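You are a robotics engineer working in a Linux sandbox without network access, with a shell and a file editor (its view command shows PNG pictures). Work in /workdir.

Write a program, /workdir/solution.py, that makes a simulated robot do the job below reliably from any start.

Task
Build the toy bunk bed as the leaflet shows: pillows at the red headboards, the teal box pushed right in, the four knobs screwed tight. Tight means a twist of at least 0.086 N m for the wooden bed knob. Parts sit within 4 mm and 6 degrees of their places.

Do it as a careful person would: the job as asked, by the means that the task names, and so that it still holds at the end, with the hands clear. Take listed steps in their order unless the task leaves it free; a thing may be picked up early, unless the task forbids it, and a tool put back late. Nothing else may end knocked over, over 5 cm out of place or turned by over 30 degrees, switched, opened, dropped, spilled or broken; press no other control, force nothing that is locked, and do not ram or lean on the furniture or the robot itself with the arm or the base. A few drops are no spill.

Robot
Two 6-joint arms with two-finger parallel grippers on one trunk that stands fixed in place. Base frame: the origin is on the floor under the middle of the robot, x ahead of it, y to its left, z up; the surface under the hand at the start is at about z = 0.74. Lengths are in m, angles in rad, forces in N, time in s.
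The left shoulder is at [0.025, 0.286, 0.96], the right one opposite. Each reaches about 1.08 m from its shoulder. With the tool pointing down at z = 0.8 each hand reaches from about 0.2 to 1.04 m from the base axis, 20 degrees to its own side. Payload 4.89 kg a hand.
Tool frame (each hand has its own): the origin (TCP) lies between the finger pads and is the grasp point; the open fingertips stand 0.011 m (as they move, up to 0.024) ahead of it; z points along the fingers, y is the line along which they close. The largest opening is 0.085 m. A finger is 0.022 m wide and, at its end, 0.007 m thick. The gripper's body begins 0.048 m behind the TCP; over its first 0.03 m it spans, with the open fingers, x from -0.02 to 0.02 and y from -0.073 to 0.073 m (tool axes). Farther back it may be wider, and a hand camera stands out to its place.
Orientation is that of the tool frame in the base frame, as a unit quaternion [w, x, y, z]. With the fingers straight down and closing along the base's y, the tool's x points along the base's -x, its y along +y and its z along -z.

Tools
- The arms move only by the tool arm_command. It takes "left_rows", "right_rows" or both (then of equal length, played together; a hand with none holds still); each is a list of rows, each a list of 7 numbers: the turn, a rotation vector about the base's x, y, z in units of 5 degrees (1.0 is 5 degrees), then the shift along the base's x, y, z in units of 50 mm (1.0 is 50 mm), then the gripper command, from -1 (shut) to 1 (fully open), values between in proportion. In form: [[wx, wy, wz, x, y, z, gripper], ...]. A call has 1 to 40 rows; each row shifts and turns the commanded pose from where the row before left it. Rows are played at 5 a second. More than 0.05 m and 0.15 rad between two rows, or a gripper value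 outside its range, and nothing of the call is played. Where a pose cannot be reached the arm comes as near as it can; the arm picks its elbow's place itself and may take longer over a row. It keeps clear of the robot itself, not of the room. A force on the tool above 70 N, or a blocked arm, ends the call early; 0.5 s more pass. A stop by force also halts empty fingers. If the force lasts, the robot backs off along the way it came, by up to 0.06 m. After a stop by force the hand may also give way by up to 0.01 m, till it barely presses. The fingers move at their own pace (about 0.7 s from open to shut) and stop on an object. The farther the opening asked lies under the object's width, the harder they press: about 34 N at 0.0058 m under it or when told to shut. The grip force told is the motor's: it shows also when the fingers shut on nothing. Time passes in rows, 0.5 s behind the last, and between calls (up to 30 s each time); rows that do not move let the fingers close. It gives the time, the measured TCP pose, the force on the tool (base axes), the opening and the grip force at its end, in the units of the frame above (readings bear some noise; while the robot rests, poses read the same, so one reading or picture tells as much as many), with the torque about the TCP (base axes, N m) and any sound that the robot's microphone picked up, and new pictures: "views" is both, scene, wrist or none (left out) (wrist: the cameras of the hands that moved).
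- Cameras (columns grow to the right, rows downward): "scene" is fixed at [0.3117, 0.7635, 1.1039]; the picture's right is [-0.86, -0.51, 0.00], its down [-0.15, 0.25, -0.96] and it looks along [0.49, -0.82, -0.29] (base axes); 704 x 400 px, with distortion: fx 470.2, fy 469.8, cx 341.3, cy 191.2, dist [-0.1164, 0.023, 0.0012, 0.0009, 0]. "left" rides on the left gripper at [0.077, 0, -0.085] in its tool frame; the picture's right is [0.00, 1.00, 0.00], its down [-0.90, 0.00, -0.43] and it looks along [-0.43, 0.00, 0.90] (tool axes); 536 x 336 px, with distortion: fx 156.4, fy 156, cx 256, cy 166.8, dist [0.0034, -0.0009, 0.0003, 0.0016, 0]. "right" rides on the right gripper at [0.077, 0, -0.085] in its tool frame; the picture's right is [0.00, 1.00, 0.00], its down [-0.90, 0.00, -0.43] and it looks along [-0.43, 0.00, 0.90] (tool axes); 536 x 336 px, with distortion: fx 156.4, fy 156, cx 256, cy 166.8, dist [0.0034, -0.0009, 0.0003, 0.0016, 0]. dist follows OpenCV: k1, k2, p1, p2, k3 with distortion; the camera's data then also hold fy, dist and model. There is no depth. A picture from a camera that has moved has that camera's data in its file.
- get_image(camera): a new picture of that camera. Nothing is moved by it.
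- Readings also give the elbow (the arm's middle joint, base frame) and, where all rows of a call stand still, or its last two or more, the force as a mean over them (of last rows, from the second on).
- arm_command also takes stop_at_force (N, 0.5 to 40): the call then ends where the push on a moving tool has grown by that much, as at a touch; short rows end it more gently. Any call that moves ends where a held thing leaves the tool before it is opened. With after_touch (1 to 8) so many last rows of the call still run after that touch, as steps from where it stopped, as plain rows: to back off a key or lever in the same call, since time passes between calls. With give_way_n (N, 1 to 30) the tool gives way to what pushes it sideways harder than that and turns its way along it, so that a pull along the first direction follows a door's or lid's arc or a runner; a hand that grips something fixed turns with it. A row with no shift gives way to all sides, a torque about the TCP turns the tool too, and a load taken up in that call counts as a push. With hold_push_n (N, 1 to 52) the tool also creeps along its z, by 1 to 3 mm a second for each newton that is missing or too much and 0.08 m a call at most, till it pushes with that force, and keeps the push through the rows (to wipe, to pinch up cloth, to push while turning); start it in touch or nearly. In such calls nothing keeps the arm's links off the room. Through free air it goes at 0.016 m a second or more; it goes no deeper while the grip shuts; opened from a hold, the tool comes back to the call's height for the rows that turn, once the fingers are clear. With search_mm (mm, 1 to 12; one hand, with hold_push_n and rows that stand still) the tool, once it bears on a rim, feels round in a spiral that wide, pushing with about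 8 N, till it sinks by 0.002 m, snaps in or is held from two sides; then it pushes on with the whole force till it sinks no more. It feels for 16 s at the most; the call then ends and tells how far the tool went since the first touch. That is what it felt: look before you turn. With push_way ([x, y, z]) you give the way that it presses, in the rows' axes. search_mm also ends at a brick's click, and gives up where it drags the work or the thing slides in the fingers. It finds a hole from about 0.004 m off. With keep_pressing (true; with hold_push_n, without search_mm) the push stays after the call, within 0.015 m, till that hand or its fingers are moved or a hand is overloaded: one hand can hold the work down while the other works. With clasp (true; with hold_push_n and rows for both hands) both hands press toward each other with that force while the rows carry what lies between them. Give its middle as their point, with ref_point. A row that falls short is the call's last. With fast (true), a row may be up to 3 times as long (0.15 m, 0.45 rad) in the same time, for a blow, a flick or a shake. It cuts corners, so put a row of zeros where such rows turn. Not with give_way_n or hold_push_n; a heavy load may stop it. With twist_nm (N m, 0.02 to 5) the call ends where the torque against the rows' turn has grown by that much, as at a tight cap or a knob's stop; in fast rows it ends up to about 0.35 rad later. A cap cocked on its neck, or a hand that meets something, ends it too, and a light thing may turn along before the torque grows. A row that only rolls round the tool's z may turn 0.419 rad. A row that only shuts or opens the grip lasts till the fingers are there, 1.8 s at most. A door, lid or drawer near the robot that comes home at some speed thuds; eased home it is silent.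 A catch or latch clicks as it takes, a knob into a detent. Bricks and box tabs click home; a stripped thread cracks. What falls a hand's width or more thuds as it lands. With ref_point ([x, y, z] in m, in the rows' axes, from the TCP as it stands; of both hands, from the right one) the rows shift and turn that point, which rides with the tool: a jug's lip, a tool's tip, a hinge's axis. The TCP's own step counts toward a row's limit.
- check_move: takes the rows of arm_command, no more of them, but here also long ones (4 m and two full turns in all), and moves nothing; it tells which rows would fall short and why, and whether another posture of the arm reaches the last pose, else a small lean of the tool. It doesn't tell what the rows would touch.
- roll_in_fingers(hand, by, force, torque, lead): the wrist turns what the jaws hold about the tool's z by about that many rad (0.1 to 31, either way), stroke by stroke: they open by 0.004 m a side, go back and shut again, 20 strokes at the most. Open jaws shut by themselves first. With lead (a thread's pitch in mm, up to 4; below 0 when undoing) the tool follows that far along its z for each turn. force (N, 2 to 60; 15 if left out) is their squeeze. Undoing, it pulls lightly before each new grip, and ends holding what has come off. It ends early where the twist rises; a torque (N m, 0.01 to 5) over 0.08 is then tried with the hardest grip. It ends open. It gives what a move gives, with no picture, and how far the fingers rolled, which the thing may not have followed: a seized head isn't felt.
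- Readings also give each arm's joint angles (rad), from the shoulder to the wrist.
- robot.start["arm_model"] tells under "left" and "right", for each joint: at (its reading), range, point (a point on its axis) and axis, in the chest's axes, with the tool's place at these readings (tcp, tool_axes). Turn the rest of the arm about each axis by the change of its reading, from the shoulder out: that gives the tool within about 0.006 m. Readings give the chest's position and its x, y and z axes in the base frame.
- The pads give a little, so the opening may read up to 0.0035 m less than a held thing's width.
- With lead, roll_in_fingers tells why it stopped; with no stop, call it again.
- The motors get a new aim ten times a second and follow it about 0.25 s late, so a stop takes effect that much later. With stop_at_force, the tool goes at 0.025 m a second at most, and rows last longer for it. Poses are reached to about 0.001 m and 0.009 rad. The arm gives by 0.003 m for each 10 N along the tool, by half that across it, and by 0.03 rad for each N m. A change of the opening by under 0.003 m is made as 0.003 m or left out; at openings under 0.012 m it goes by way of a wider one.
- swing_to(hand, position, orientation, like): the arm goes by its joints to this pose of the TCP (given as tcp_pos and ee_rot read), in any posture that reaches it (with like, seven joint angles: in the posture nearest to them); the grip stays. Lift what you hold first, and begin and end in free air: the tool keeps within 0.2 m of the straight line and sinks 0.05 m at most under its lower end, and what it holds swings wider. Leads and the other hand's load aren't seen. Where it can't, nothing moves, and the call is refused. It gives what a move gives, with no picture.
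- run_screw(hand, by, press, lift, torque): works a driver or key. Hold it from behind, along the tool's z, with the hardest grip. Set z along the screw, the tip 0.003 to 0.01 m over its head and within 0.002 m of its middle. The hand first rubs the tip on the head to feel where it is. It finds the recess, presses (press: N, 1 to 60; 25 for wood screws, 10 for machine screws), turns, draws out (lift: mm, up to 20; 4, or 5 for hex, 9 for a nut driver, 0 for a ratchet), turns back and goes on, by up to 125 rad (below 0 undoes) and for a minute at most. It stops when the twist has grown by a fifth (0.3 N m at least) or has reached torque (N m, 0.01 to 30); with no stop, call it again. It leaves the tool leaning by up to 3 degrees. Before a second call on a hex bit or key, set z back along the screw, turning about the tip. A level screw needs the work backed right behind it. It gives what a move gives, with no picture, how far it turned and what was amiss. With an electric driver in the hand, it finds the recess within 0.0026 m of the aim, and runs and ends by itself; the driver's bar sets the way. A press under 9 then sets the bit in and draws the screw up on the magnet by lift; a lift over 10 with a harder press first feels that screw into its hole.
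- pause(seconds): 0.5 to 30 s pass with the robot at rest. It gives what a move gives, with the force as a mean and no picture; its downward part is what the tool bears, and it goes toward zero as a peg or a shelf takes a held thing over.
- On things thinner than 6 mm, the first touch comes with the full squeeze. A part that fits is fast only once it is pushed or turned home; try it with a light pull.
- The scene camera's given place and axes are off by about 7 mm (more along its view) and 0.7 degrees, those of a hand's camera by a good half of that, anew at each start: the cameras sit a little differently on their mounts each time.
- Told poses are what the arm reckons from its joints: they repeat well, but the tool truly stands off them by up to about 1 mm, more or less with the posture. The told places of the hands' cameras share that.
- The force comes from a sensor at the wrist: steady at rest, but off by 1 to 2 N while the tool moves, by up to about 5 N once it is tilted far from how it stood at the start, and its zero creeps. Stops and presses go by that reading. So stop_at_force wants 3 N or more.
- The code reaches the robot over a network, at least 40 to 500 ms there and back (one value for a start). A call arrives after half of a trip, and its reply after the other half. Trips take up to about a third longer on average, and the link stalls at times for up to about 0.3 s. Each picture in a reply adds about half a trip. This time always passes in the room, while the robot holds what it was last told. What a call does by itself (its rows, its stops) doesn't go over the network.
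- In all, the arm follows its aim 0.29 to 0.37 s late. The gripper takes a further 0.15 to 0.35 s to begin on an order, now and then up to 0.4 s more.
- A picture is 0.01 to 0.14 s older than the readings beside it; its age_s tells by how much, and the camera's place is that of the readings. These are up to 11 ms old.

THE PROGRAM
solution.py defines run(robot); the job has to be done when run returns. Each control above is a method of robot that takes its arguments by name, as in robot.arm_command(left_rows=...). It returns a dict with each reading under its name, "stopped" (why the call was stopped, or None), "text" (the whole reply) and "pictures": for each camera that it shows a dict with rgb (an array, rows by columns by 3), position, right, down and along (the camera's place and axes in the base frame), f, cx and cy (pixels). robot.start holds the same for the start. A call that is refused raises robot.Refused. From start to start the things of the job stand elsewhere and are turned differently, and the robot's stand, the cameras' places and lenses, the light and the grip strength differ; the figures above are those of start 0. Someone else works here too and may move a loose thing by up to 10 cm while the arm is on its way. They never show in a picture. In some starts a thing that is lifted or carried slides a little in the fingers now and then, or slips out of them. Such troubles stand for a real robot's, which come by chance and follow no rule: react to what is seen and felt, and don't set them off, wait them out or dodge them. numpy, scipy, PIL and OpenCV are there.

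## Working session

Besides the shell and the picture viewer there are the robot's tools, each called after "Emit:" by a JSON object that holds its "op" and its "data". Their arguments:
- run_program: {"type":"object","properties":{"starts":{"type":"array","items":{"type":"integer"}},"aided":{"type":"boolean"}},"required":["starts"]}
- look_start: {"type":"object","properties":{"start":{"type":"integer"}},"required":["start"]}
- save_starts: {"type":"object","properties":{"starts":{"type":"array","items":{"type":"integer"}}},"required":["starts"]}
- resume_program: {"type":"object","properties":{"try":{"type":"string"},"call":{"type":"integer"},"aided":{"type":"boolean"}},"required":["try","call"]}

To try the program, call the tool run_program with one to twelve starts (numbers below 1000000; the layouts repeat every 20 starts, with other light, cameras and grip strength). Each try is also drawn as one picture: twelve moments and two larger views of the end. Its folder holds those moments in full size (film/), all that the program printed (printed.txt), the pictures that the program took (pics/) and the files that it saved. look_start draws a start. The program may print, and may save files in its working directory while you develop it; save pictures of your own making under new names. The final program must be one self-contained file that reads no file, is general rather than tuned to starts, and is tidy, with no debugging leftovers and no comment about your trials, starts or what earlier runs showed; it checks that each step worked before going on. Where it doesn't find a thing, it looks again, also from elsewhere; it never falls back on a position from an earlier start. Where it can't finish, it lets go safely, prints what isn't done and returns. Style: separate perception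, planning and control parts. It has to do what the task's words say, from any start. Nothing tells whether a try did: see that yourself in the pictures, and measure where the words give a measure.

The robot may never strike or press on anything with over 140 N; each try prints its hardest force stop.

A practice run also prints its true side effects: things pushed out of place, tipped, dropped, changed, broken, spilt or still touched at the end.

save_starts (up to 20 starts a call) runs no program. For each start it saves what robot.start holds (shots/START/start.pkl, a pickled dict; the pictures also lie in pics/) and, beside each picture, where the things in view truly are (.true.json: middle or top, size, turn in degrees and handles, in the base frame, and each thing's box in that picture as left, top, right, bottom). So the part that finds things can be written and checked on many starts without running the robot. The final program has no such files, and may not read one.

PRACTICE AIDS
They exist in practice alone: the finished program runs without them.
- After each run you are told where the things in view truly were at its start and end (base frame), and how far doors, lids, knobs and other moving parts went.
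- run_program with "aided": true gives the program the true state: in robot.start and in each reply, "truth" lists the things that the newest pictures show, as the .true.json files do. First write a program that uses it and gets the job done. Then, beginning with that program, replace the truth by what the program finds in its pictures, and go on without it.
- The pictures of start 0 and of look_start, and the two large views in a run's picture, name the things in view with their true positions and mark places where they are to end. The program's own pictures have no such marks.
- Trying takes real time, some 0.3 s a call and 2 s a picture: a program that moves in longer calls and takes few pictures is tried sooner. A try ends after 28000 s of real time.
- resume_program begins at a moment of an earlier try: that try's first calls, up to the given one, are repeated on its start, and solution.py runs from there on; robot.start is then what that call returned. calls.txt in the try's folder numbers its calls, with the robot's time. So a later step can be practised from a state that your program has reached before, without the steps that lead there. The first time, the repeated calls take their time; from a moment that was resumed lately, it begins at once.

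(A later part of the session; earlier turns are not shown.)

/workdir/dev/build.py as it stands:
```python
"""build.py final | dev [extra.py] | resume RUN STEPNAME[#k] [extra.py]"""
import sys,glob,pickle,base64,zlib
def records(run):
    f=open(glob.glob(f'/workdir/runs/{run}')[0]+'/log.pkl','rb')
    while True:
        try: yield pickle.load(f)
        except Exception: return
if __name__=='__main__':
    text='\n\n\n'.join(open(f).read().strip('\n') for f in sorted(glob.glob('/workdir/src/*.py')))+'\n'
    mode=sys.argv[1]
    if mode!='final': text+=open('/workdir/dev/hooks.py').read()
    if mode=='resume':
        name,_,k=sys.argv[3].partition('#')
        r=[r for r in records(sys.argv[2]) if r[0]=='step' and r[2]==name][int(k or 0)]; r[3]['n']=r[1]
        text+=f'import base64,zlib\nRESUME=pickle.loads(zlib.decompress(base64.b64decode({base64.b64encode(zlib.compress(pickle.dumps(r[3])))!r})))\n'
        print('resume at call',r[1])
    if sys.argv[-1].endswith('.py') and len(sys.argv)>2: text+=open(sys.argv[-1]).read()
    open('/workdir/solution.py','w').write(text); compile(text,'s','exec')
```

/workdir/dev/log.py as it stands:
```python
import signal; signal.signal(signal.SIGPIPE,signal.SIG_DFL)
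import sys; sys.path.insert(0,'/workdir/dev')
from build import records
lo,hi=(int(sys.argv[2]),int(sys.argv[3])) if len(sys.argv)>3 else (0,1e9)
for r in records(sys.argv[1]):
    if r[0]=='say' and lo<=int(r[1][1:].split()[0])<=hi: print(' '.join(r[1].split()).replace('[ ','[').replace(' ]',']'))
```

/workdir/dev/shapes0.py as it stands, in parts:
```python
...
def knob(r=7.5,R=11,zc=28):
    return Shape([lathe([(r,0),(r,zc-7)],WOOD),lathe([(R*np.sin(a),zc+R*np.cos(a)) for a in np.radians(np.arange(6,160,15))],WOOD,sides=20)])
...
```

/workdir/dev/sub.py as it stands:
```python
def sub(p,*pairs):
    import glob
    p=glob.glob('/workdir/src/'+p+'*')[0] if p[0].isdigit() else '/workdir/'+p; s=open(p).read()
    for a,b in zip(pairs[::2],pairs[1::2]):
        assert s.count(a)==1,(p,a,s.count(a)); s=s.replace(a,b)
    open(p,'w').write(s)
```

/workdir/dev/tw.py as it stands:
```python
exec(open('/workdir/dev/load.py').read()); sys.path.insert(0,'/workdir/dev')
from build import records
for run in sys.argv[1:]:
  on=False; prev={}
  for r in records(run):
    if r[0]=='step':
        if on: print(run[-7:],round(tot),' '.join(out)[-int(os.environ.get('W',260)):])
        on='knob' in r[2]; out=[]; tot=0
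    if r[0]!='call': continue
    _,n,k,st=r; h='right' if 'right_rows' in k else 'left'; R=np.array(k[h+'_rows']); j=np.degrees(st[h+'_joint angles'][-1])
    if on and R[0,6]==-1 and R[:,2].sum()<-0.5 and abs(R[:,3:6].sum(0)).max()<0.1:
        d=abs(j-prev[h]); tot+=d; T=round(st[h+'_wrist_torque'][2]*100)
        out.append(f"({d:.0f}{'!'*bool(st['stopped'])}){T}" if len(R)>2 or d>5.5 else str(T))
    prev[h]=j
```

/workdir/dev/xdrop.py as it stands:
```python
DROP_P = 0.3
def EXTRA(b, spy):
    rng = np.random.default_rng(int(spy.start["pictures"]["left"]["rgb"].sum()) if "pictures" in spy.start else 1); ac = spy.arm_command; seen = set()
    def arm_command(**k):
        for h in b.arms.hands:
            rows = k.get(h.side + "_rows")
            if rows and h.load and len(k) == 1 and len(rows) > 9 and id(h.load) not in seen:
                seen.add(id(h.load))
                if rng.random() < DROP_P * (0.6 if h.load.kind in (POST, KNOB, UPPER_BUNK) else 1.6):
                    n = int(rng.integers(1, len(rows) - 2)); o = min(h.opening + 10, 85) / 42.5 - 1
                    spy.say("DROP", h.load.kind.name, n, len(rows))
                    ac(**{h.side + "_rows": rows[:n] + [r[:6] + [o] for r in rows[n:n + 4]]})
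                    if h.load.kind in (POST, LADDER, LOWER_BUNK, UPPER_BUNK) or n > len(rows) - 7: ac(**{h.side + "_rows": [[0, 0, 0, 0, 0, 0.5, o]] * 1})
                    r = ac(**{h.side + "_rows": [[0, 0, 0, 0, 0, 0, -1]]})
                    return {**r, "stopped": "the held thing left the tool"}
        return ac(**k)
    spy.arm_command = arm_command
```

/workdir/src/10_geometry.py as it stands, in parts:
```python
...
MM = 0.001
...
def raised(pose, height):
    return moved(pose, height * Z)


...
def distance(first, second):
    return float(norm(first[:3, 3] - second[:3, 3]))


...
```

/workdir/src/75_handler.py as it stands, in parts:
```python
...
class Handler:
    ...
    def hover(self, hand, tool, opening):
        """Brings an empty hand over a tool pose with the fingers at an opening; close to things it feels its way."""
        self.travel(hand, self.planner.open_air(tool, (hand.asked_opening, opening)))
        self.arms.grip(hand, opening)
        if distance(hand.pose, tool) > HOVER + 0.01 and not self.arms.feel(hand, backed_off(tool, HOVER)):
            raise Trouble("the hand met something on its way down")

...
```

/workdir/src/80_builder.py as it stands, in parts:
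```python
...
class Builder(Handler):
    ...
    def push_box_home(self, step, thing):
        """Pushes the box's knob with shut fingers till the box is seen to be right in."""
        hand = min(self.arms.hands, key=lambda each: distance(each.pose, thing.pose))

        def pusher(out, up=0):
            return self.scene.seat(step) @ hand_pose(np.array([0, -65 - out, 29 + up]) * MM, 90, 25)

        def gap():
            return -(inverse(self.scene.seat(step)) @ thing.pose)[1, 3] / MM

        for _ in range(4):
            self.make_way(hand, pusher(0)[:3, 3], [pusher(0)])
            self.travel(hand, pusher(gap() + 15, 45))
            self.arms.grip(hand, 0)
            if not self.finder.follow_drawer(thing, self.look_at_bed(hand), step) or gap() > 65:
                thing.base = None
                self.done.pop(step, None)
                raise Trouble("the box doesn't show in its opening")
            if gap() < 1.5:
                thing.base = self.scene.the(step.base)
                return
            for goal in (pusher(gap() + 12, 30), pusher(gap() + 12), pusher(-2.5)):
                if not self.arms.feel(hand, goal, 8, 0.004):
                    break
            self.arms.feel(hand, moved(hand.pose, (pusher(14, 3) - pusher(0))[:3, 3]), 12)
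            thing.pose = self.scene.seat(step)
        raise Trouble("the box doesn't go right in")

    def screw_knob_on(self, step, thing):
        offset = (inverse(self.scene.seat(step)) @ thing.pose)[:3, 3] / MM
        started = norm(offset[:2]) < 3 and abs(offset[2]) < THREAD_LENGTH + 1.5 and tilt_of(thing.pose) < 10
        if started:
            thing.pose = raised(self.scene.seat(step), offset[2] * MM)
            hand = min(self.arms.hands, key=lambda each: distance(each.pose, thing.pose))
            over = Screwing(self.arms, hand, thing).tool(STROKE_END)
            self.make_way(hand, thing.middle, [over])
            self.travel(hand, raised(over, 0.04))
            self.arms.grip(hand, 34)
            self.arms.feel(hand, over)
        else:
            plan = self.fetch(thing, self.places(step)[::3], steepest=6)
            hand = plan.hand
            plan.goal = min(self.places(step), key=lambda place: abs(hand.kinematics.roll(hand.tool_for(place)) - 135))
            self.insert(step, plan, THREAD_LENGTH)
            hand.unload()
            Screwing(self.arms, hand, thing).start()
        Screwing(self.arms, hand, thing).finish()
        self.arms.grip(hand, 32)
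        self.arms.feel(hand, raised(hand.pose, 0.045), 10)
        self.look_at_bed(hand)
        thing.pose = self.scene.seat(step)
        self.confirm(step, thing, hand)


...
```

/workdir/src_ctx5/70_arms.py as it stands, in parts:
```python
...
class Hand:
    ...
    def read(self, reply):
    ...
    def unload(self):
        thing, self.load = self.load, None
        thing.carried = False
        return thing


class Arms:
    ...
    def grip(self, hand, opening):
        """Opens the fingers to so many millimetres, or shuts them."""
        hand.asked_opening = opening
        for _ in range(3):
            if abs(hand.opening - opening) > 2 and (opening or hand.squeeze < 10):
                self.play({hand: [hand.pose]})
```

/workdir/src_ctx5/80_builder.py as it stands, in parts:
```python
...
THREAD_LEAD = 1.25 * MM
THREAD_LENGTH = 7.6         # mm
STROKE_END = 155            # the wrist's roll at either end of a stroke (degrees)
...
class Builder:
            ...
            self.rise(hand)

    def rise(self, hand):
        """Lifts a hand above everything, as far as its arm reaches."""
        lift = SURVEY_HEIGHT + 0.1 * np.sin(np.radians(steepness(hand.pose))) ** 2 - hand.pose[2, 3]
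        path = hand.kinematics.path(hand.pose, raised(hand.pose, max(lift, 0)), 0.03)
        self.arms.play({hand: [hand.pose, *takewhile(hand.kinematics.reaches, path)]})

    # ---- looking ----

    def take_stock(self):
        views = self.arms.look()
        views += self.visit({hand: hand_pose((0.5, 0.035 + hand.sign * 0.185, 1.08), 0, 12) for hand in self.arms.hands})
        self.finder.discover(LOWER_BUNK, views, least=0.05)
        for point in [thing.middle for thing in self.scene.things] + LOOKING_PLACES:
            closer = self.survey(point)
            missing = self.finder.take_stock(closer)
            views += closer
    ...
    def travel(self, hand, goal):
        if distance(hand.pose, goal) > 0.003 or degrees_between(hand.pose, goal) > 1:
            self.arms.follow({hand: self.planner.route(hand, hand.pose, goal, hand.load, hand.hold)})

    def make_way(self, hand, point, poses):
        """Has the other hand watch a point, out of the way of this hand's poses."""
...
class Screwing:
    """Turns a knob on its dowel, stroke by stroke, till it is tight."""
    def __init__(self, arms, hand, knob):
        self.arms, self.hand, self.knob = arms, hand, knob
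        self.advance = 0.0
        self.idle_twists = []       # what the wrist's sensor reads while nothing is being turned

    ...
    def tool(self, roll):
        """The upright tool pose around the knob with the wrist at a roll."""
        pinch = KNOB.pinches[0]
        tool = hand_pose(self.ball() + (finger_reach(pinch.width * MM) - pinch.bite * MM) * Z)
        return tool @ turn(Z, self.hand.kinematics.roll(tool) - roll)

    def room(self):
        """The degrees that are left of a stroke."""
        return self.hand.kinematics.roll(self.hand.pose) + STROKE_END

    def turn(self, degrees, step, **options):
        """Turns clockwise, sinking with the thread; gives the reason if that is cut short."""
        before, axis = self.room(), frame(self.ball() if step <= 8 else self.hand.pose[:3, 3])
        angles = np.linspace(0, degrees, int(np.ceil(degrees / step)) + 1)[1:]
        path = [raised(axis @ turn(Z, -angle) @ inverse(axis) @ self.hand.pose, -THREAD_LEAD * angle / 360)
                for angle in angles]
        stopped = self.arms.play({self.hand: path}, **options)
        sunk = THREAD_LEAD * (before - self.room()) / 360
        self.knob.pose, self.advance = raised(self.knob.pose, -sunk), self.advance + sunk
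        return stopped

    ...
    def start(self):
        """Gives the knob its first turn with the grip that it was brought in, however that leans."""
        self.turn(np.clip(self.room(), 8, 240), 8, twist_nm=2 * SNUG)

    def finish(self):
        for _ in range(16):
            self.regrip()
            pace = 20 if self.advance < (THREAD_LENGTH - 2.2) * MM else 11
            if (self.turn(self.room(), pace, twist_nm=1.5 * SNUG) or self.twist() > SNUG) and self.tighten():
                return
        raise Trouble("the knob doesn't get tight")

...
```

```bash
cd /workdir && python3 dev/tw.py 026_start38; python3 dev/log.py 026_start38 > runs/026_start38/log.txt; grep -v " > " runs/026_start38/log.txt | grep "TILT\|knob\|TROUBLE" | grep -v strayed | cut -c1-150
```

```text
start38 2181 (237)2 (310)3 (309)1 (309)3 (310)2 (310)1 (310)1 (78!)-9 14 16
start38 2426 (235)1 (310)3 (310)1 (310)2 (310)2 (310)1 (310)3 (309!)-3 8 11 13 15 17
start38 2186 (310)2 (310)3 (310)2 (310)2 (310)2 (310)2 (303!)-4 7 10 11 13 16 18
start38 0 
[246 0s] STEP back head knob
[246 0s] PICK knob right at [16.8 -0.2 -0.2 10.3] to [36.9 0.1 -0.1 -9.3] tool [0. 0. 43.8] open 36
[250 496s] locate knob True like 0.79 moved [1.3 0.1] tilt 0.4 err [0.5 0.9 0.6] yaw -10.9 truetilt 0 0.0s
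[252 500s] locate knob True like 0.80 moved [0.3 0.1] tilt 0.4 err [0.4 1.1 0.6] yaw -11.0 truetilt 0 0.0s
[255 505s] TILT 4
[258 511s] follow_load knob True like 0.64 moved [0.9 1.9] tilt 1.8 err [0.2 0.8 -0.8] yaw -11.6 truetilt 2 0.1s
[261 514s] follow_load knob True like 0.61 moved [0.3 0.1] tilt 3.8 err [0.1 0.4 -0.6] yaw -11.7 truetilt 5 0.2s
[265 518s] follow_load knob True like 0.58 moved [0.8 1.4] tilt 3.8 err [-0.4 -0.1 -0.9] yaw -10.8 truetilt 1 0.2s
[302 614s] align knob None like 0.59 moved [0.7 0.2] tilt 0.2 err [-0.3 1. 0.8] yaw 8.3 truetilt 0 0.1s
[302 614s] STEP back foot knob
[302 614s] PICK knob right at [11.4 -0.1 -0.1 17.7] to [24.5 -0.1 -0.1 3.4] tool [-0. 0. 43.8] open 36
[307 630s] locate knob True like 0.64 moved [0.9 0.1] tilt 0.2 err [0. 1.4 0.6] yaw -9.0 truetilt 0 0.0s
[309 634s] locate knob True like 0.71 moved [0.4 0.2] tilt 0.4 err [0. 1.8 0.7] yaw -8.9 truetilt 0 0.0s
[312 639s] TILT 7
[315 645s] follow_load knob True like 0.54 moved [0.8 1.7] tilt 1.9 err [-0.4 0.9 -0.2] yaw -9.9 truetilt 2 0.1s
[318 648s] follow_load knob True like 0.58 moved [0.5 0.5] tilt 6.6 err [-0.4 0.9 -0.7] yaw -10.0 truetilt 7 0.1s
[322 652s] follow_load knob True like 0.59 moved [0.6 1.1] tilt 8.2 err [-0.3 0.8 -1.1] yaw -12.2 truetilt 6 0.1s
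[365 766s] align knob None like 0.65 moved [0.5 0.4] tilt 0.3 err [0. 0.1 -0.1] yaw 10.6 truetilt 0 0.1s
[365 766s] STEP front head knob
[365 766s] PICK knob right at [5.7 -0. 0. 24.8] to [40.7 -0. 0. -14.1] tool [0. 0. 43.8] open 36
[369 780s] locate knob True like 0.79 moved [0.9 0.1] tilt 0.1 err [0.9 1.2 0.6] yaw -7.4 truetilt 0 0.0s
[371 784s] locate knob True like 0.78 moved [0.2 0.2] tilt 0.3 err [0.9 1.4 0.6] yaw -7.5 truetilt 0 0.0s
[374 789s] TILT 10
[377 795s] follow_load knob True like 0.47 moved [0.9 0.7] tilt 0.3 err [-0. 0.6 -0.9] yaw -8.9 truetilt 1 3.3s
[380 801s] follow_load knob True like 0.43 moved [0.6 3.4] tilt 13.3 err [0.3 -0.5 -0.2] yaw -9.4 truetilt 11 3.5s
[384 808s] follow_load knob True like 0.40 moved [1.4 6.1] tilt 4.5 err [0.1 0.4 -1.] yaw -11.5 truetilt 1 3.5s
[387 814s] follow_load knob True like 0.42 moved [1. 4.3] tilt 0.4 err [0.2 0.4 0.2] yaw -12.4 truetilt 1 3.7s
[390 820s] follow_load knob True like 0.46 moved [0.5 1.] tilt 10.7 err [0.2 -0.2 -0.4] yaw -12.6 truetilt 10 3.8s
[394 828s] follow_load knob True like 0.43 moved [0.8 4.1] tilt 6.1 err [0.2 0.7 -1.] yaw -12.6 truetilt 6 4.0s
[438 941s] align knob None like 0.44 moved [1. 0.5] tilt 0.7 err [-0.4 0.2 -0.7] yaw 7.2 truetilt 0 0.1s
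[438 941s] STEP front foot knob
[438 941s] PICK knob right at [4.6 -10.7 -10.6 -44.2] to [26.3 -15. 1. 3.6] tool [-2. 3.5 44.8] open 36
[443 959s] locate knob True like 0.58 moved [0.7 0.2] tilt 0.2 err [0.4 1.6 0.6] yaw 11.5 truetilt 0 0.0s
[445 963s] locate knob True like 0.59 moved [0.6 0.1] tilt 0.1 err [0.9 1.5 0.6] yaw 11.3 truetilt 0 0.0s
[452 975s] follow_load knob True like 0.37 moved [0.8 3.7] tilt 3.9 err [-0.8 0.8 0.9] yaw 12.5 truetilt 0 2.6s
[458 986s] locate knob True like 0.45 moved [1. 0.2] tilt 0.2 err [0.2 1.1 0.6] yaw 12.0 truetilt 0 0.4s
[458 986s] PICK knob left at [-16.1 -0. 0.2 -13.9] to [-36.4 -0.1 0.1 4.7] tool [0. -0. 43.8] open 36
[463 999s] locate knob True like 0.46 moved [1.3 0.1] tilt 0.1 err [0.2 -0.3 0.6] yaw 12.1 truetilt 0 0.3s
[465 1004s] locate knob True like 0.43 moved [0.5 0.1] tilt 0.1 err [-0.3 -0.3 0.5] yaw 11.9 truetilt 0 0.3s
[468 1009s] TILT 15
[471 1015s] follow_load knob True like 0.52 moved [0.8 2.7] tilt 3.1 err [-0.8 0.1 0.2] yaw 13.0 truetilt 0 3.8s
[474 1022s] follow_load knob True like 0.51 moved [0.1 2.] tilt 15.2 err [-0.2 0.2 -0.4] yaw 14.6 truetilt 15 4.2s
[480 1034s] follow_load knob True like 0.53 moved [0.8 0.6] tilt 15.3 err [-0.2 -0.1 -0.] yaw -14.8 truetilt 15 3.9s
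[483 1041s] follow_load knob True like 0.53 moved [0.6 2.3] tilt 15.3 err [-0.4 -0.2 0.] yaw -15.0 truetilt 15 4.1s
[486 1047s] follow_load knob True like 0.51 moved [0. 1.3] tilt 15.5 err [-0.1 -0.1 -0.3] yaw 14.1 truetilt 15 4.4s
[492 1060s] follow_load knob True like 0.53 moved [0.5 0.8] tilt 14.7 err [-0.2 0. 0.] yaw 14.1 truetilt 15 0.1s
[495 1063s] follow_load knob True like 0.54 moved [0.8 1.5] tilt 14.9 err [-0.4 -0.2 0.1] yaw 14.1 truetilt 15 0.1s
[498 1065s] follow_load knob True like 0.50 moved [0.6 1.2] tilt 14.9 err [-0.1 0.9 -0.6] yaw 13.8 truetilt 15 4.2s
[506 1096s] follow_load knob True like 0.52 moved [1.8 9.3] tilt 19.3 err [0.1 0.2 -0.7] yaw -13.5 truetilt 21 4.6s
[509 1103s] follow_load knob True like 0.54 moved [0.7 1.3] tilt 19.6 err [-0.4 0.9 0.5] yaw -13.2 truetilt 21 0.2s
[512 1106s] follow_load knob True like 0.51 moved [0.7 1.4] tilt 15.0 err [-0.3 1. -0.2] yaw 13.2 truetilt 15 4.4s
[520 1137s] follow_load knob True like 0.52 moved [3.7 15.2] tilt 1.8 err [-0.6 0.4 -0.5] yaw -13.5 truetilt 0 4.5s
[521 1144s] TROUBLE it doesn't go in
[544 1198s] suspect knob like 0.44 tilt 1 [760.7 80.6 757.9] err [0.7 0.6 -1.1] yaw -12.6 truetilt 0 9.8s
[551 1229s] locate knob True like 0.58 moved [2.2 0.4] tilt 1.1 err [-0.1 -0.3 0.6] yaw -12.4 truetilt 0 0.1s
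[551 1229s] STEP front foot knob
[551 1229s] PICK knob left at [-16.4 0.1 1.1 16.] to [-36.9 0. 0.1 4.] tool [0. -0. 43.8] open 36
[555 1252s] locate knob True like 0.63 moved [0.4 0.3] tilt 0.8 err [0.1 -0.7 0.6] yaw -12.3 truetilt 0 0.0s
[557 1256s] locate knob True like 0.59 moved [0.3 0.8] tilt 0.1 err [-0.1 -0.5 0.5] yaw -12.2 truetilt 0 0.0s
[563 1266s] follow_load knob True like 0.58 moved [0.9 3.4] tilt 3.7 err [-0.7 -0.7 0.7] yaw -12.7 truetilt 2 0.1s
[566 1270s] follow_load knob True like 0.54 moved [0.3 1.] tilt 0.9 err [-0.2 -0.6 0.8] yaw -12.8 truetilt 2 0.1s
[570 1273s] follow_load knob True like 0.53 moved [0.5 1.9] tilt 2.0 err [-0.3 -1.2 0.2] yaw -12.9 truetilt 0 0.2s
[609 1369s] align knob None like 0.51 moved [0.4 0.5] tilt 0.7 err [0. 0. 0.7] yaw 12.1 truetilt 0 0.1s
```

```bash
cd /workdir && cat > /tmp/e4.py <<'EOF'
exec(open('/workdir/dev/sub.py').read())
sub('78','''        self.advance = 0.0
''','''        self.thread_left = 0.0      # as far as that is known
''','''        self.knob.pose, self.advance = raised(self.knob.pose, -sunk), self.advance + sunk
''','''        self.knob.pose, self.thread_left = raised(self.knob.pose, -sunk), self.thread_left - sunk
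''','''        self.turn(np.clip(self.room(), 8, 240)''','''        self.thread_left = THREAD_LENGTH * MM
        self.turn(np.clip(self.room(), 8, 240)''',
'''    def finish(self):
''','''    def finish(self):
        """Runs the knob down, slowly near the end, and tightens it."""
''',
'''20 if self.advance < (THREAD_LENGTH - 2.2) * MM else 11''','''20 if self.thread_left > 1.5 * THREAD_LEAD else 11''')
sub('80','''            over = Screwing(self.arms, hand, thing).tool(STROKE_END)
            self.make_way(hand, thing.middle, [over])
            self.travel(hand, raised(over, 0.04))
            self.arms.grip(hand, 34)
''','''            screwing = Screwing(self.arms, hand, thing)
            over = screwing.tool(STROKE_END)
            self.make_way(hand, thing.middle, [over])
            self.hover(hand, over, 34)
''','''            hand.unload()
            Screwing(self.arms, hand, thing).start()
        Screwing(self.arms, hand, thing).finish()
''','''            screwing = Screwing(self.arms, hand, hand.unload())
            screwing.start()
        screwing.finish()
''')
s=open('/workdir/src/80_builder.py').read()
assert s.count('min(self.arms.hands, key=lambda each: distance(each.pose, thing.pose))')==2
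open('/workdir/src/80_builder.py','w').write(s.replace('min(self.arms.hands, key=lambda each: distance(each.pose, thing.pose))','self.hand_near(thing)'))
sub('75','''    # ---- looking ----
''','''    def hand_near(self, thing):
        return min(self.arms.hands, key=lambda hand: distance(hand.pose, thing.pose))

    # ---- looking ----
''')
EOF
python3 /tmp/e4.py && OMP_NUM_THREADS=1 python3 dev/dry.py 21 | tail -1 && python3 dev/build.py dev dev/xdrop.py
```

```text
21 site [410. -60.] rows 2950
```

Emit:
{"op": "run_program", "data": {"starts": [124,125,126,127,128,129,130,131], "aided": true}}

```text
start 124: the program ran to its end; ended at 2810 s after 1109 calls; force stops 0; side effects: none; picture: runs/027_start124/film.png
truly, at the start (base frame, m): lower toy bunk middle [0.759, 0.041, 0.779], turned -15.0 degrees; upper toy bunk middle [0.781, 0.284, 0.765], turned -85.0 degrees; blue toy mattress middle [0.548, 0.331, 0.76], turned 103.0 degrees; yellow toy mattress middle [0.68, 0.275, 0.76], turned -85.0 degrees; toy bed post middle [0.836, -0.123, 0.81], turned -94.0 degrees; toy bed post middle [0.832, -0.171, 0.81], turned -94.0 degrees; toy bed post middle [0.829, -0.219, 0.81], turned -94.0 degrees; toy bed post middle [0.826, -0.267, 0.81], turned -94.0 degrees; long guard rail middle [0.76, -0.171, 0.775], turned -94.0 degrees; short guard rail middle [0.707, -0.142, 0.775], turned -94.0 degrees; toy ladder middle [0.761, -0.299, 0.83], turned -94.0 degrees; toy bed box middle [0.668, -0.279, 0.773], turned -94.0 degrees; wooden bed knob middle [0.592, -0.113, 0.782], turned -94.0 degrees; wooden bed knob middle [0.588, -0.173, 0.782], turned -94.0 degrees; wooden bed knob middle [0.583, -0.233, 0.782], turned -94.0 degrees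; wooden bed knob middle [0.579, -0.293, 0.782], turned -94.0 degrees
truly, at the end (base frame, m): lower toy bunk middle [0.467, 0.019, 0.779], turned -93.0 degrees; upper toy bunk middle [0.476, 0.018, 0.884], turned -93.0 degrees; blue toy mattress middle [0.475, 0.019, 0.79], turned -93.0 degrees; yellow toy mattress middle [0.476, 0.019, 0.892], turned -93.0 degrees; toy bed post middle [0.513, 0.103, 0.831], turned 175.0 degrees; toy bed post middle [0.505, -0.069, 0.831], turned -95.0 degrees; toy bed post middle [0.445, 0.106, 0.831], turned 174.0 degrees; toy bed post middle [0.437, -0.066, 0.831], turned -96.0 degrees; long guard rail middle [0.513, 0.017, 0.898], turned 87.0 degrees; short guard rail middle [0.44, 0.05, 0.898], turned 88.0 degrees; toy ladder middle [0.422, -0.025, 0.827], turned 87.0 degrees; toy bed box middle [0.466, 0.059, 0.75], turned -92.0 degrees; wooden bed knob middle [0.513, 0.103, 0.905], turned -51.0 degrees; wooden bed knob middle [0.505, -0.069, 0.905], turned 107.0 degrees; wooden bed knob middle [0.445, 0.106, 0.905], turned 32.0 degrees; wooden bed knob middle [0.437, -0.066, 0.905], turned 72.0 degrees
lower bunk: done
teal box: done
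blue mattress: done
back head post: done
back foot post: the post slipped out of the fingers; looking again
back foot post: done
front head post: done
front foot post: done
upper bunk: the upper bunk slipped out of the fingers; looking again
upper bunk: done
back head knob: the knob slipped out of the fingers; looking again
back head knob: done
back foot knob: the knob slipped out of the fingers; looking again
back foot knob: the knob slipped out of the fingers; looking again
back foot knob: done
front head knob: done
front foot knob: done
yellow mattress: the yellow mattress slipped out of the fingers; looking again
yellow mattress: done
long rail: the long rail slipped out of the fingers; looking again
long rail: the long rail could not be taken; looking again
long rail: done
short rail: the short rail slipped out of the fingers; looking again
short rail: done
ladder: the ladder slipped out of the fingers; looking again
ladder: done
The bunk bed is built.
sim 2810 s, cpu 571 s, calls 1109

start 125: the program ran to its end; ended at 2257 s after 950 calls; force stops 0; side effects: none; picture: runs/027_start125/film.png
truly, at the start (base frame, m): lower toy bunk middle [0.62, 0.158, 0.779], turned -174.0 degrees; upper toy bunk middle [0.683, 0.373, 0.765], turned -90.0 degrees; blue toy mattress middle [0.457, 0.417, 0.76], turned -62.0 degrees; yellow toy mattress middle [0.582, 0.373, 0.76], turned -90.0 degrees; toy bed post middle [0.729, -0.061, 0.81], turned -104.0 degrees; toy bed post middle [0.717, -0.107, 0.81], turned -104.0 degrees; toy bed post middle [0.705, -0.154, 0.81], turned -104.0 degrees; toy bed post middle [0.693, -0.2, 0.81], turned -104.0 degrees; long guard rail middle [0.646, -0.094, 0.775], turned -104.0 degrees; short guard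 rail middle [0.599, -0.057, 0.775], turned -104.0 degrees; toy ladder middle [0.624, -0.221, 0.83], turned -104.0 degrees; toy bed box middle [0.536, -0.185, 0.773], turned -104.0 degrees; wooden bed knob middle [0.49, -0.009, 0.782], turned -104.0 degrees; wooden bed knob middle [0.475, -0.067, 0.782], turned -104.0 degrees; wooden bed knob middle [0.461, -0.125, 0.782], turned -104.0 degrees; wooden bed knob middle [0.446, -0.183, 0.782], turned -104.0 degrees
truly, at the end (base frame, m): lower toy bunk middle [0.667, 0.112, 0.779], turned -91.0 degrees; upper toy bunk middle [0.676, 0.112, 0.884], turned -91.0 degrees; blue toy mattress middle [0.675, 0.113, 0.79], turned -91.0 degrees; yellow toy mattress middle [0.676, 0.112, 0.892], turned -91.0 degrees; toy bed post middle [0.711, 0.197, 0.831], turned -93.0 degrees; toy bed post middle [0.708, 0.026, 0.831], turned 180.0 degrees; toy bed post middle [0.643, 0.198, 0.831], turned 176.0 degrees; toy bed post middle [0.641, 0.026, 0.831], turned -94.0 degrees; long guard rail middle [0.713, 0.112, 0.898], turned -91.0 degrees; short guard rail middle [0.64, 0.143, 0.898], turned -91.0 degrees; toy ladder middle [0.624, 0.066, 0.827], turned -91.0 degrees; toy bed box middle [0.665, 0.151, 0.75], turned -89.0 degrees; wooden bed knob middle [0.711, 0.197, 0.905], turned 24.0 degrees; wooden bed knob middle [0.643, 0.198, 0.905], turned 87.0 degrees; wooden bed knob middle [0.708, 0.026, 0.905], turned 4.0 degrees; wooden bed knob middle [0.641, 0.026, 0.905], turned 1.0 degrees
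lower bunk: done
teal box: the teal box slipped out of the fingers; looking again
teal box: done
blue mattress: the blue mattress slipped out of the fingers; looking again
blue mattress: done
back head post: done
back foot post: done
front head post: done
front foot post: the post slipped out of the fingers; looking again
front foot post: the post didn't follow the finger; looking again
front foot post: the fingers didn't close on the post; looking again
front foot post: done
upper bunk: done
back head knob: done
back foot knob: the knob slipped out of the fingers; looking again
back foot knob: the knob slipped out of the fingers; looking again
back foot knob: done
front head knob: done
front foot knob: done
yellow mattress: done
long rail: done
short rail: done
ladder: done
The bunk bed is built.
sim 2257 s, cpu 564 s, calls 950

start 126: the program ran to its end; ended at 1646 s after 773 calls; force stops 0; side effects: none; picture: runs/027_start126/film.png
truly, at the start (base frame, m): lower toy bunk middle [0.728, 0.073, 0.779], turned -166.0 degrees; upper toy bunk middle [0.832, 0.325, 0.765], turned -89.0 degrees; blue toy mattress middle [0.603, 0.383, 0.76], turned -88.0 degrees; yellow toy mattress middle [0.731, 0.323, 0.76], turned -89.0 degrees; toy bed post middle [0.881, -0.077, 0.81], turned -89.0 degrees; toy bed post middle [0.882, -0.125, 0.81], turned -89.0 degrees; toy bed post middle [0.883, -0.173, 0.81], turned -89.0 degrees; toy bed post middle [0.883, -0.221, 0.81], turned -89.0 degrees; long guard rail middle [0.81, -0.13, 0.775], turned -89.0 degrees; short guard rail middle [0.755, -0.106, 0.775], turned -89.0 degrees; toy ladder middle [0.822, -0.258, 0.83], turned -89.0 degrees; toy bed box middle [0.727, -0.246, 0.773],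 turned -89.0 degrees; wooden bed knob middle [0.637, -0.088, 0.782], turned -89.0 degrees; wooden bed knob middle [0.638, -0.148, 0.782], turned -89.0 degrees; wooden bed knob middle [0.639, -0.208, 0.782], turned -89.0 degrees; wooden bed knob middle [0.64, -0.268, 0.782], turned -89.0 degrees
truly, at the end (base frame, m): lower toy bunk middle [0.506, 0.029, 0.779], turned -91.0 degrees; upper toy bunk middle [0.515, 0.029, 0.884], turned -91.0 degrees; blue toy mattress middle [0.514, 0.029, 0.79], turned -91.0 degrees; yellow toy mattress middle [0.515, 0.029, 0.892], turned -91.0 degrees; toy bed post middle [0.55, 0.114, 0.831], turned 87.0 degrees; toy bed post middle [0.548, -0.058, 0.831], turned 177.0 degrees; toy bed post middle [0.482, 0.115, 0.831], turned 177.0 degrees; toy bed post middle [0.48, -0.057, 0.831], turned -94.0 degrees; long guard rail middle [0.552, 0.028, 0.898], turned 89.0 degrees; short guard rail middle [0.478, 0.059, 0.898], turned -91.0 degrees; toy ladder middle [0.463, -0.017, 0.827], turned -91.0 degrees; wooden bed knob middle [0.55, 0.114, 0.905], turned 18.0 degrees; wooden bed knob middle [0.548, -0.058, 0.905], turned 34.0 degrees; wooden bed knob middle [0.482, 0.115, 0.905], turned 82.0 degrees; wooden bed knob middle [0.48, -0.057, 0.905], turned 51.0 degrees; nutcracker lever middle [0.62, -0.484, 1.109], turned to -0.0 degrees (shut 0.0, open 87.0)
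truly, parts that move: nutcracker lever turns from 0 (shut) to 87 (open) degrees: -0 at the start, -0 to -0 on the way, -0 at the end
lower bunk: done
teal box: done
blue mattress: done
back head post: the post slipped out of the fingers; looking again
back head post: done
back foot post: done
front head post: done
front foot post: done
upper bunk: done
back head knob: done
back foot knob: the knob slipped out of the fingers; looking again
back foot knob: done
front head knob: done
front foot knob: done
yellow mattress: the yellow mattress slipped out of the fingers; looking again
yellow mattress: done
long rail: done
short rail: done
ladder: the ladder slipped out of the fingers; looking again
ladder: done
The bunk bed is built.
sim 1646 s, cpu 306 s, calls 773

start 127: the program ran to its end; ended at 2517 s after 1056 calls; force stops 0; side effects: none; picture: runs/027_start127/film.png
truly, at the start (base frame, m): lower toy bunk middle [0.562, 0.006, 0.779], turned -30.0 degrees; upper toy bunk middle [0.69, 0.241, 0.765], turned -91.0 degrees; blue toy mattress middle [0.45, 0.294, 0.76], turned -51.0 degrees; yellow toy mattress middle [0.589, 0.242, 0.76], turned -91.0 degrees; toy bed post middle [0.713, -0.144, 0.81], turned -86.0 degrees; toy bed post middle [0.716, -0.192, 0.81], turned -86.0 degrees; toy bed post middle [0.719, -0.24, 0.81], turned -86.0 degrees; toy bed post middle [0.722, -0.288, 0.81], turned -86.0 degrees; long guard rail middle [0.645, -0.201, 0.775], turned -86.0 degrees; short guard rail middle [0.588, -0.18, 0.775], turned -86.0 degrees; toy ladder middle [0.663, -0.328, 0.83], turned -86.0 degrees; toy bed box middle [0.568, -0.321, 0.773], turned -86.0 degrees; wooden bed knob middle [0.47, -0.167, 0.782], turned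 -86.0 degrees; wooden bed knob middle [0.474, -0.227, 0.782], turned -86.0 degrees; wooden bed knob middle [0.478, -0.287, 0.782], turned -86.0 degrees; wooden bed knob middle [0.481, -0.347, 0.782], turned -86.0 degrees
truly, at the end (base frame, m): 
lower bunk: the lower bunk slipped out of the fingers; looking again
lower bunk: done
teal box: the teal box slipped out of the fingers; looking again
teal box: done
blue mattress: done
back head post: done
back foot post: done
front head post: the post slipped out of the fingers; looking again
front head post: done
front foot post: done
upper bunk: the upper bunk slipped out of the fingers; looking again
upper bunk: done
back head knob: done
back foot knob: done
front head knob: done
front foot knob: done
yellow mattress: the fingers didn't close on the yellow mattress; looking again
yellow mattress: the yellow mattress slipped out of the fingers; looking again
yellow mattress: done
long rail: the long rail slipped out of the fingers; looking again
long rail: the fingers didn't close on the long rail; looking again
long rail: the long rail could not be taken; looking again
long rail: done
short rail: done
ladder: the ladder slipped out of the fingers; looking again
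ladder: done
The bunk bed is built.
sim 2517 s, cpu 686 s, calls 1056

start 128: the program ran to its end; ended at 1725 s after 715 calls; force stops 0; side effects: none; picture: runs/027_start128/film.png
truly, at the start (base frame, m): lower toy bunk middle [0.575, -0.025, 0.779], turned -62.0 degrees; upper toy bunk middle [0.679, 0.27, 0.765], turned -83.0 degrees; blue toy mattress middle [0.444, 0.167, 0.759], turned 150.0 degrees; yellow toy mattress middle [0.579, 0.258, 0.76], turned -83.0 degrees; toy bed post middle [0.712, -0.178, 0.81], turned -87.0 degrees; toy bed post middle [0.714, -0.226, 0.81], turned -87.0 degrees; toy bed post middle [0.716, -0.274, 0.81], turned -87.0 degrees; toy bed post middle [0.719, -0.322, 0.81], turned -87.0 degrees; long guard rail middle [0.643, -0.234, 0.775], turned -87.0 degrees; short guard rail middle [0.586, -0.212, 0.775], turned -87.0 degrees; toy ladder middle [0.659, -0.362, 0.83], turned -87.0 degrees; toy bed box middle [0.564, -0.353, 0.773], turned -87.0 degrees; wooden bed knob middle [0.469, -0.198, 0.782], turned -87.0 degrees; wooden bed knob middle [0.471, -0.257, 0.782], turned -87.0 degrees; wooden bed knob middle [0.474, -0.317, 0.782], turned -87.0 degrees; wooden bed knob middle [0.477, -0.377, 0.782], turned -87.0 degrees
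truly, at the end (base frame, m): lower toy bunk middle [0.646, -0.012, 0.779], turned -93.0 degrees; upper toy bunk middle [0.655, -0.011, 0.884], turned -93.0 degrees; blue toy mattress middle [0.655, -0.011, 0.79], turned -93.0 degrees; yellow toy mattress middle [0.656, -0.012, 0.892], turned -93.0 degrees; toy bed post middle [0.693, 0.073, 0.831], turned 175.0 degrees; toy bed post middle [0.685, -0.099, 0.831], turned 175.0 degrees; toy bed post middle [0.625, 0.076, 0.831], turned 175.0 degrees; toy bed post middle [0.617, -0.096, 0.831], turned -96.0 degrees; long guard rail middle [0.692, -0.013, 0.898], turned 87.0 degrees; short guard rail middle [0.62, 0.02, 0.898], turned -92.0 degrees; toy ladder middle [0.602, -0.056, 0.827], turned 87.0 degrees; toy bed box middle [0.646, 0.029, 0.75], turned -93.0 degrees; wooden bed knob middle [0.693, 0.072, 0.905], turned 6.0 degrees; wooden bed knob middle [0.685, -0.099, 0.905], turned 37.0 degrees; wooden bed knob middle [0.625, 0.076, 0.905], turned 68.0 degrees; wooden bed knob middle [0.617, -0.096, 0.905], turned 98.0 degrees
lower bunk: done
teal box: the teal box slipped out of the fingers; looking again
teal box: done
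blue mattress: done
back head post: done
back foot post: done
front head post: the post slipped out of the fingers; looking again
front head post: done
front foot post: done
upper bunk: done
back head knob: done
back foot knob: done
front head knob: done
front foot knob: done
yellow mattress: the yellow mattress slipped out of the fingers; looking again
yellow mattress: done
long rail: done
short rail: the short rail slipped out of the fingers; looking again
short rail: done
ladder: done
The bunk bed is built.
sim 1724 s, cpu 257 s, calls 715

start 129: the program ran to its end; ended at 1861 s after 817 calls; force stops 0; side effects: none; picture: runs/027_start129/film.png
truly, at the start (base frame, m): lower toy bunk middle [0.611, 0.094, 0.779], turned -173.0 degrees; upper toy bunk middle [0.731, 0.356, 0.765], turned -88.0 degrees; blue toy mattress middle [0.515, 0.303, 0.76], turned 63.0 degrees; yellow toy mattress middle [0.63, 0.353, 0.76], turned -88.0 degrees; toy bed post middle [0.771, -0.047, 0.81], turned -96.0 degrees; toy bed post middle [0.767, -0.095, 0.81], turned -96.0 degrees; toy bed post middle [0.762, -0.142, 0.81], turned -96.0 degrees; toy bed post middle [0.757, -0.19, 0.81], turned -96.0 degrees; long guard rail middle [0.695, -0.092, 0.775], turned -96.0 degrees; short guard rail middle [0.642, -0.062, 0.775], turned -96.0 degrees; toy ladder middle [0.692, -0.221, 0.83], turned -96.0 degrees; toy bed box middle [0.599, -0.198, 0.773], turned -96.0 degrees; wooden bed knob middle [0.528, -0.03, 0.782], turned -96.0 degrees; wooden bed knob middle [0.522, -0.09, 0.782], turned -96.0 degrees; wooden bed knob middle [0.516, -0.15, 0.782], turned -96.0 degrees; wooden bed knob middle [0.51, -0.209, 0.782], turned -96.0 degrees
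truly, at the end (base frame, m): lower toy bunk middle [0.404, 0.069, 0.779], turned -89.0 degrees; upper toy bunk middle [0.412, 0.069, 0.884], turned -89.0 degrees; blue toy mattress middle [0.413, 0.069, 0.79], turned -89.0 degrees; yellow toy mattress middle [0.412, 0.069, 0.892], turned -89.0 degrees; toy bed post middle [0.445, 0.155, 0.831], turned -92.0 degrees; toy bed post middle [0.448, -0.017, 0.831], turned 178.0 degrees; toy bed post middle [0.377, 0.154, 0.831], turned -92.0 degrees; toy bed post middle [0.38, -0.018, 0.831], turned 178.0 degrees; long guard rail middle [0.449, 0.069, 0.898], turned 91.0 degrees; short guard rail middle [0.374, 0.098, 0.898], turned -89.0 degrees; toy ladder middle [0.362, 0.022, 0.827], turned -89.0 degrees; toy bed box middle [0.4, 0.109, 0.75], turned -90.0 degrees; wooden bed knob middle [0.445, 0.155, 0.905], turned 12.0 degrees; wooden bed knob middle [0.448, -0.016, 0.905], turned 32.0 degrees; wooden bed knob middle [0.377, 0.154, 0.905], turned -168.0 degrees; wooden bed knob middle [0.38, -0.018, 0.905], turned 32.0 degrees
lower bunk: done
teal box: the teal box slipped out of the fingers; looking again
teal box: done
blue mattress: the blue mattress slipped out of the fingers; looking again
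blue mattress: done
back head post: done
back foot post: done
front head post: the post slipped out of the fingers; looking again
front head post: done
front foot post: the post slipped out of the fingers; looking again
front foot post: done
upper bunk: the upper bunk slipped out of the fingers; looking again
upper bunk: done
back head knob: done
back foot knob: done
front head knob: done
front foot knob: done
yellow mattress: the yellow mattress slipped out of the fingers; looking again
yellow mattress: done
long rail: done
short rail: done
ladder: done
The bunk bed is built.
sim 1861 s, cpu 359 s, calls 817

start 130: the program ran to its end; ended at 1825 s after 827 calls; force stops 0; side effects: none; picture: runs/027_start130/film.png
truly, at the start (base frame, m): lower toy bunk middle [0.678, 0.08, 0.779], turned 156.0 degrees; upper toy bunk middle [0.743, 0.358, 0.765], turned -88.0 degrees; blue toy mattress middle [0.493, 0.295, 0.759], turned 137.0 degrees; yellow toy mattress middle [0.642, 0.355, 0.76], turned -88.0 degrees; toy bed post middle [0.783, -0.071, 0.81], turned -95.0 degrees; toy bed post middle [0.779, -0.119, 0.81], turned -95.0 degrees; toy bed post middle [0.774, -0.167, 0.81], turned -95.0 degrees; toy bed post middle [0.77, -0.215, 0.81], turned -95.0 degrees; long guard rail middle [0.707, -0.118, 0.775], turned -95.0 degrees; short guard rail middle [0.654, -0.088, 0.775], turned -95.0 degrees; toy ladder middle [0.705, -0.246, 0.83], turned -95.0 degrees; toy bed box middle [0.612, -0.224, 0.773], turned -95.0 degrees; wooden bed knob middle [0.539, -0.057, 0.782], turned -95.0 degrees; wooden bed knob middle [0.534, -0.117, 0.782], turned -95.0 degrees; wooden bed knob middle [0.529, -0.177, 0.782], turned -95.0 degrees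; wooden bed knob middle [0.523, -0.236, 0.782], turned -95.0 degrees
truly, at the end (base frame, m): lower toy bunk middle [0.402, 0.029, 0.779], turned -91.0 degrees; upper toy bunk middle [0.411, 0.028, 0.884], turned -92.0 degrees; blue toy mattress middle [0.409, 0.03, 0.79], turned -91.0 degrees; yellow toy mattress middle [0.411, 0.028, 0.892], turned -92.0 degrees; toy bed post middle [0.446, 0.114, 0.831], turned 176.0 degrees; toy bed post middle [0.442, -0.058, 0.831], turned -90.0 degrees; toy bed post middle [0.378, 0.115, 0.831], turned -94.0 degrees; toy bed post middle [0.374, -0.056, 0.831], turned -94.0 degrees; long guard rail middle [0.448, 0.027, 0.898], turned 88.0 degrees; short guard rail middle [0.375, 0.06, 0.898], turned -92.0 degrees; toy ladder middle [0.358, -0.016, 0.827], turned -91.0 degrees; toy bed box middle [0.399, 0.069, 0.75], turned -91.0 degrees; wooden bed knob middle [0.446, 0.114, 0.905], turned 31.0 degrees; wooden bed knob middle [0.442, -0.058, 0.905], turned 8.0 degrees; wooden bed knob middle [0.378, 0.115, 0.905], turned 33.0 degrees; wooden bed knob middle [0.374, -0.056, 0.905], turned 14.0 degrees
lower bunk: done
teal box: the teal box slipped out of the fingers; looking again
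teal box: done
blue mattress: done
back head post: done
back foot post: the post slipped out of the fingers; looking again
back foot post: done
front head post: done
front foot post: done
upper bunk: done
back head knob: done
back foot knob: done
front head knob: done
front foot knob: the knob slipped out of the fingers; looking again
front foot knob: done
yellow mattress: the yellow mattress slipped out of the fingers; looking again
yellow mattress: done
long rail: done
short rail: the short rail slipped out of the fingers; looking again
short rail: done
ladder: done
The bunk bed is built.
sim 1825 s, cpu 356 s, calls 827

start 131: the program ran to its end; ended at 1569 s after 734 calls; force stops 0; side effects: none; picture: runs/027_start131/film.png
truly, at the start (base frame, m): lower toy bunk middle [0.85, -0.019, 0.779], turned -14.0 degrees; upper toy bunk middle [0.894, 0.248, 0.765], turned -97.0 degrees; blue toy mattress middle [0.648, 0.256, 0.759], turned -136.0 degrees; yellow toy mattress middle [0.794, 0.26, 0.76], turned -97.0 degrees; toy bed post middle [0.916, -0.184, 0.81], turned -102.0 degrees; toy bed post middle [0.907, -0.231, 0.81], turned -102.0 degrees; toy bed post middle [0.897, -0.278, 0.81], turned -102.0 degrees; toy bed post middle [0.887, -0.325, 0.81], turned -102.0 degrees; long guard rail middle [0.835, -0.222, 0.775], turned -102.0 degrees; short guard rail middle [0.786, -0.186, 0.775], turned -102.0 degrees; toy ladder middle [0.819, -0.349, 0.83], turned -102.0 degrees; toy bed box middle [0.729, -0.318, 0.773], turned -102.0 degrees; wooden bed knob middle [0.675, -0.143, 0.782], turned -102.0 degrees; wooden bed knob middle [0.663, -0.202, 0.782], turned -102.0 degrees; wooden bed knob middle [0.651, -0.261,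 0.782], turned -102.0 degrees; wooden bed knob middle [0.639, -0.32, 0.782], turned -102.0 degrees
truly, at the end (base frame, m): lower toy bunk middle [0.552, 0.03, 0.779], turned -92.0 degrees; upper toy bunk middle [0.561, 0.029, 0.884], turned -92.0 degrees; blue toy mattress middle [0.561, 0.031, 0.79], turned -92.0 degrees; yellow toy mattress middle [0.562, 0.029, 0.892], turned -92.0 degrees; toy bed post middle [0.598, 0.114, 0.831], turned 175.0 degrees; toy bed post middle [0.592, -0.058, 0.831], turned 175.0 degrees; toy bed post middle [0.53, 0.117, 0.831], turned 85.0 degrees; toy bed post middle [0.524, -0.055, 0.831], turned -95.0 degrees; long guard rail middle [0.598, 0.028, 0.898], turned 88.0 degrees; short guard rail middle [0.525, 0.061, 0.898], turned -92.0 degrees; toy ladder middle [0.508, -0.015, 0.827], turned 88.0 degrees; toy bed box middle [0.55, 0.07, 0.75], turned -90.0 degrees; wooden bed knob middle [0.592, -0.058, 0.905], turned 0.0 degrees; wooden bed knob middle [0.598, 0.114, 0.905], turned 24.0 degrees; wooden bed knob middle [0.53, 0.117, 0.905], turned 24.0 degrees; wooden bed knob middle [0.524, -0.055, 0.905], turned 22.0 degrees
lower bunk: done
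teal box: the teal box slipped out of the fingers; looking again
teal box: done
blue mattress: done
back head post: done
back foot post: done
front head post: the post slipped out of the fingers; looking again
front head post: done
front foot post: done
upper bunk: the upper bunk slipped out of the fingers; looking again
upper bunk: done
back head knob: done
back foot knob: done
front head knob: done
front foot knob: done
yellow mattress: done
long rail: done
short rail: done
ladder: the ladder slipped out of the fingers; looking again
ladder: done
The bunk bed is built.
sim 1569 s, cpu 287 s, calls 734
```

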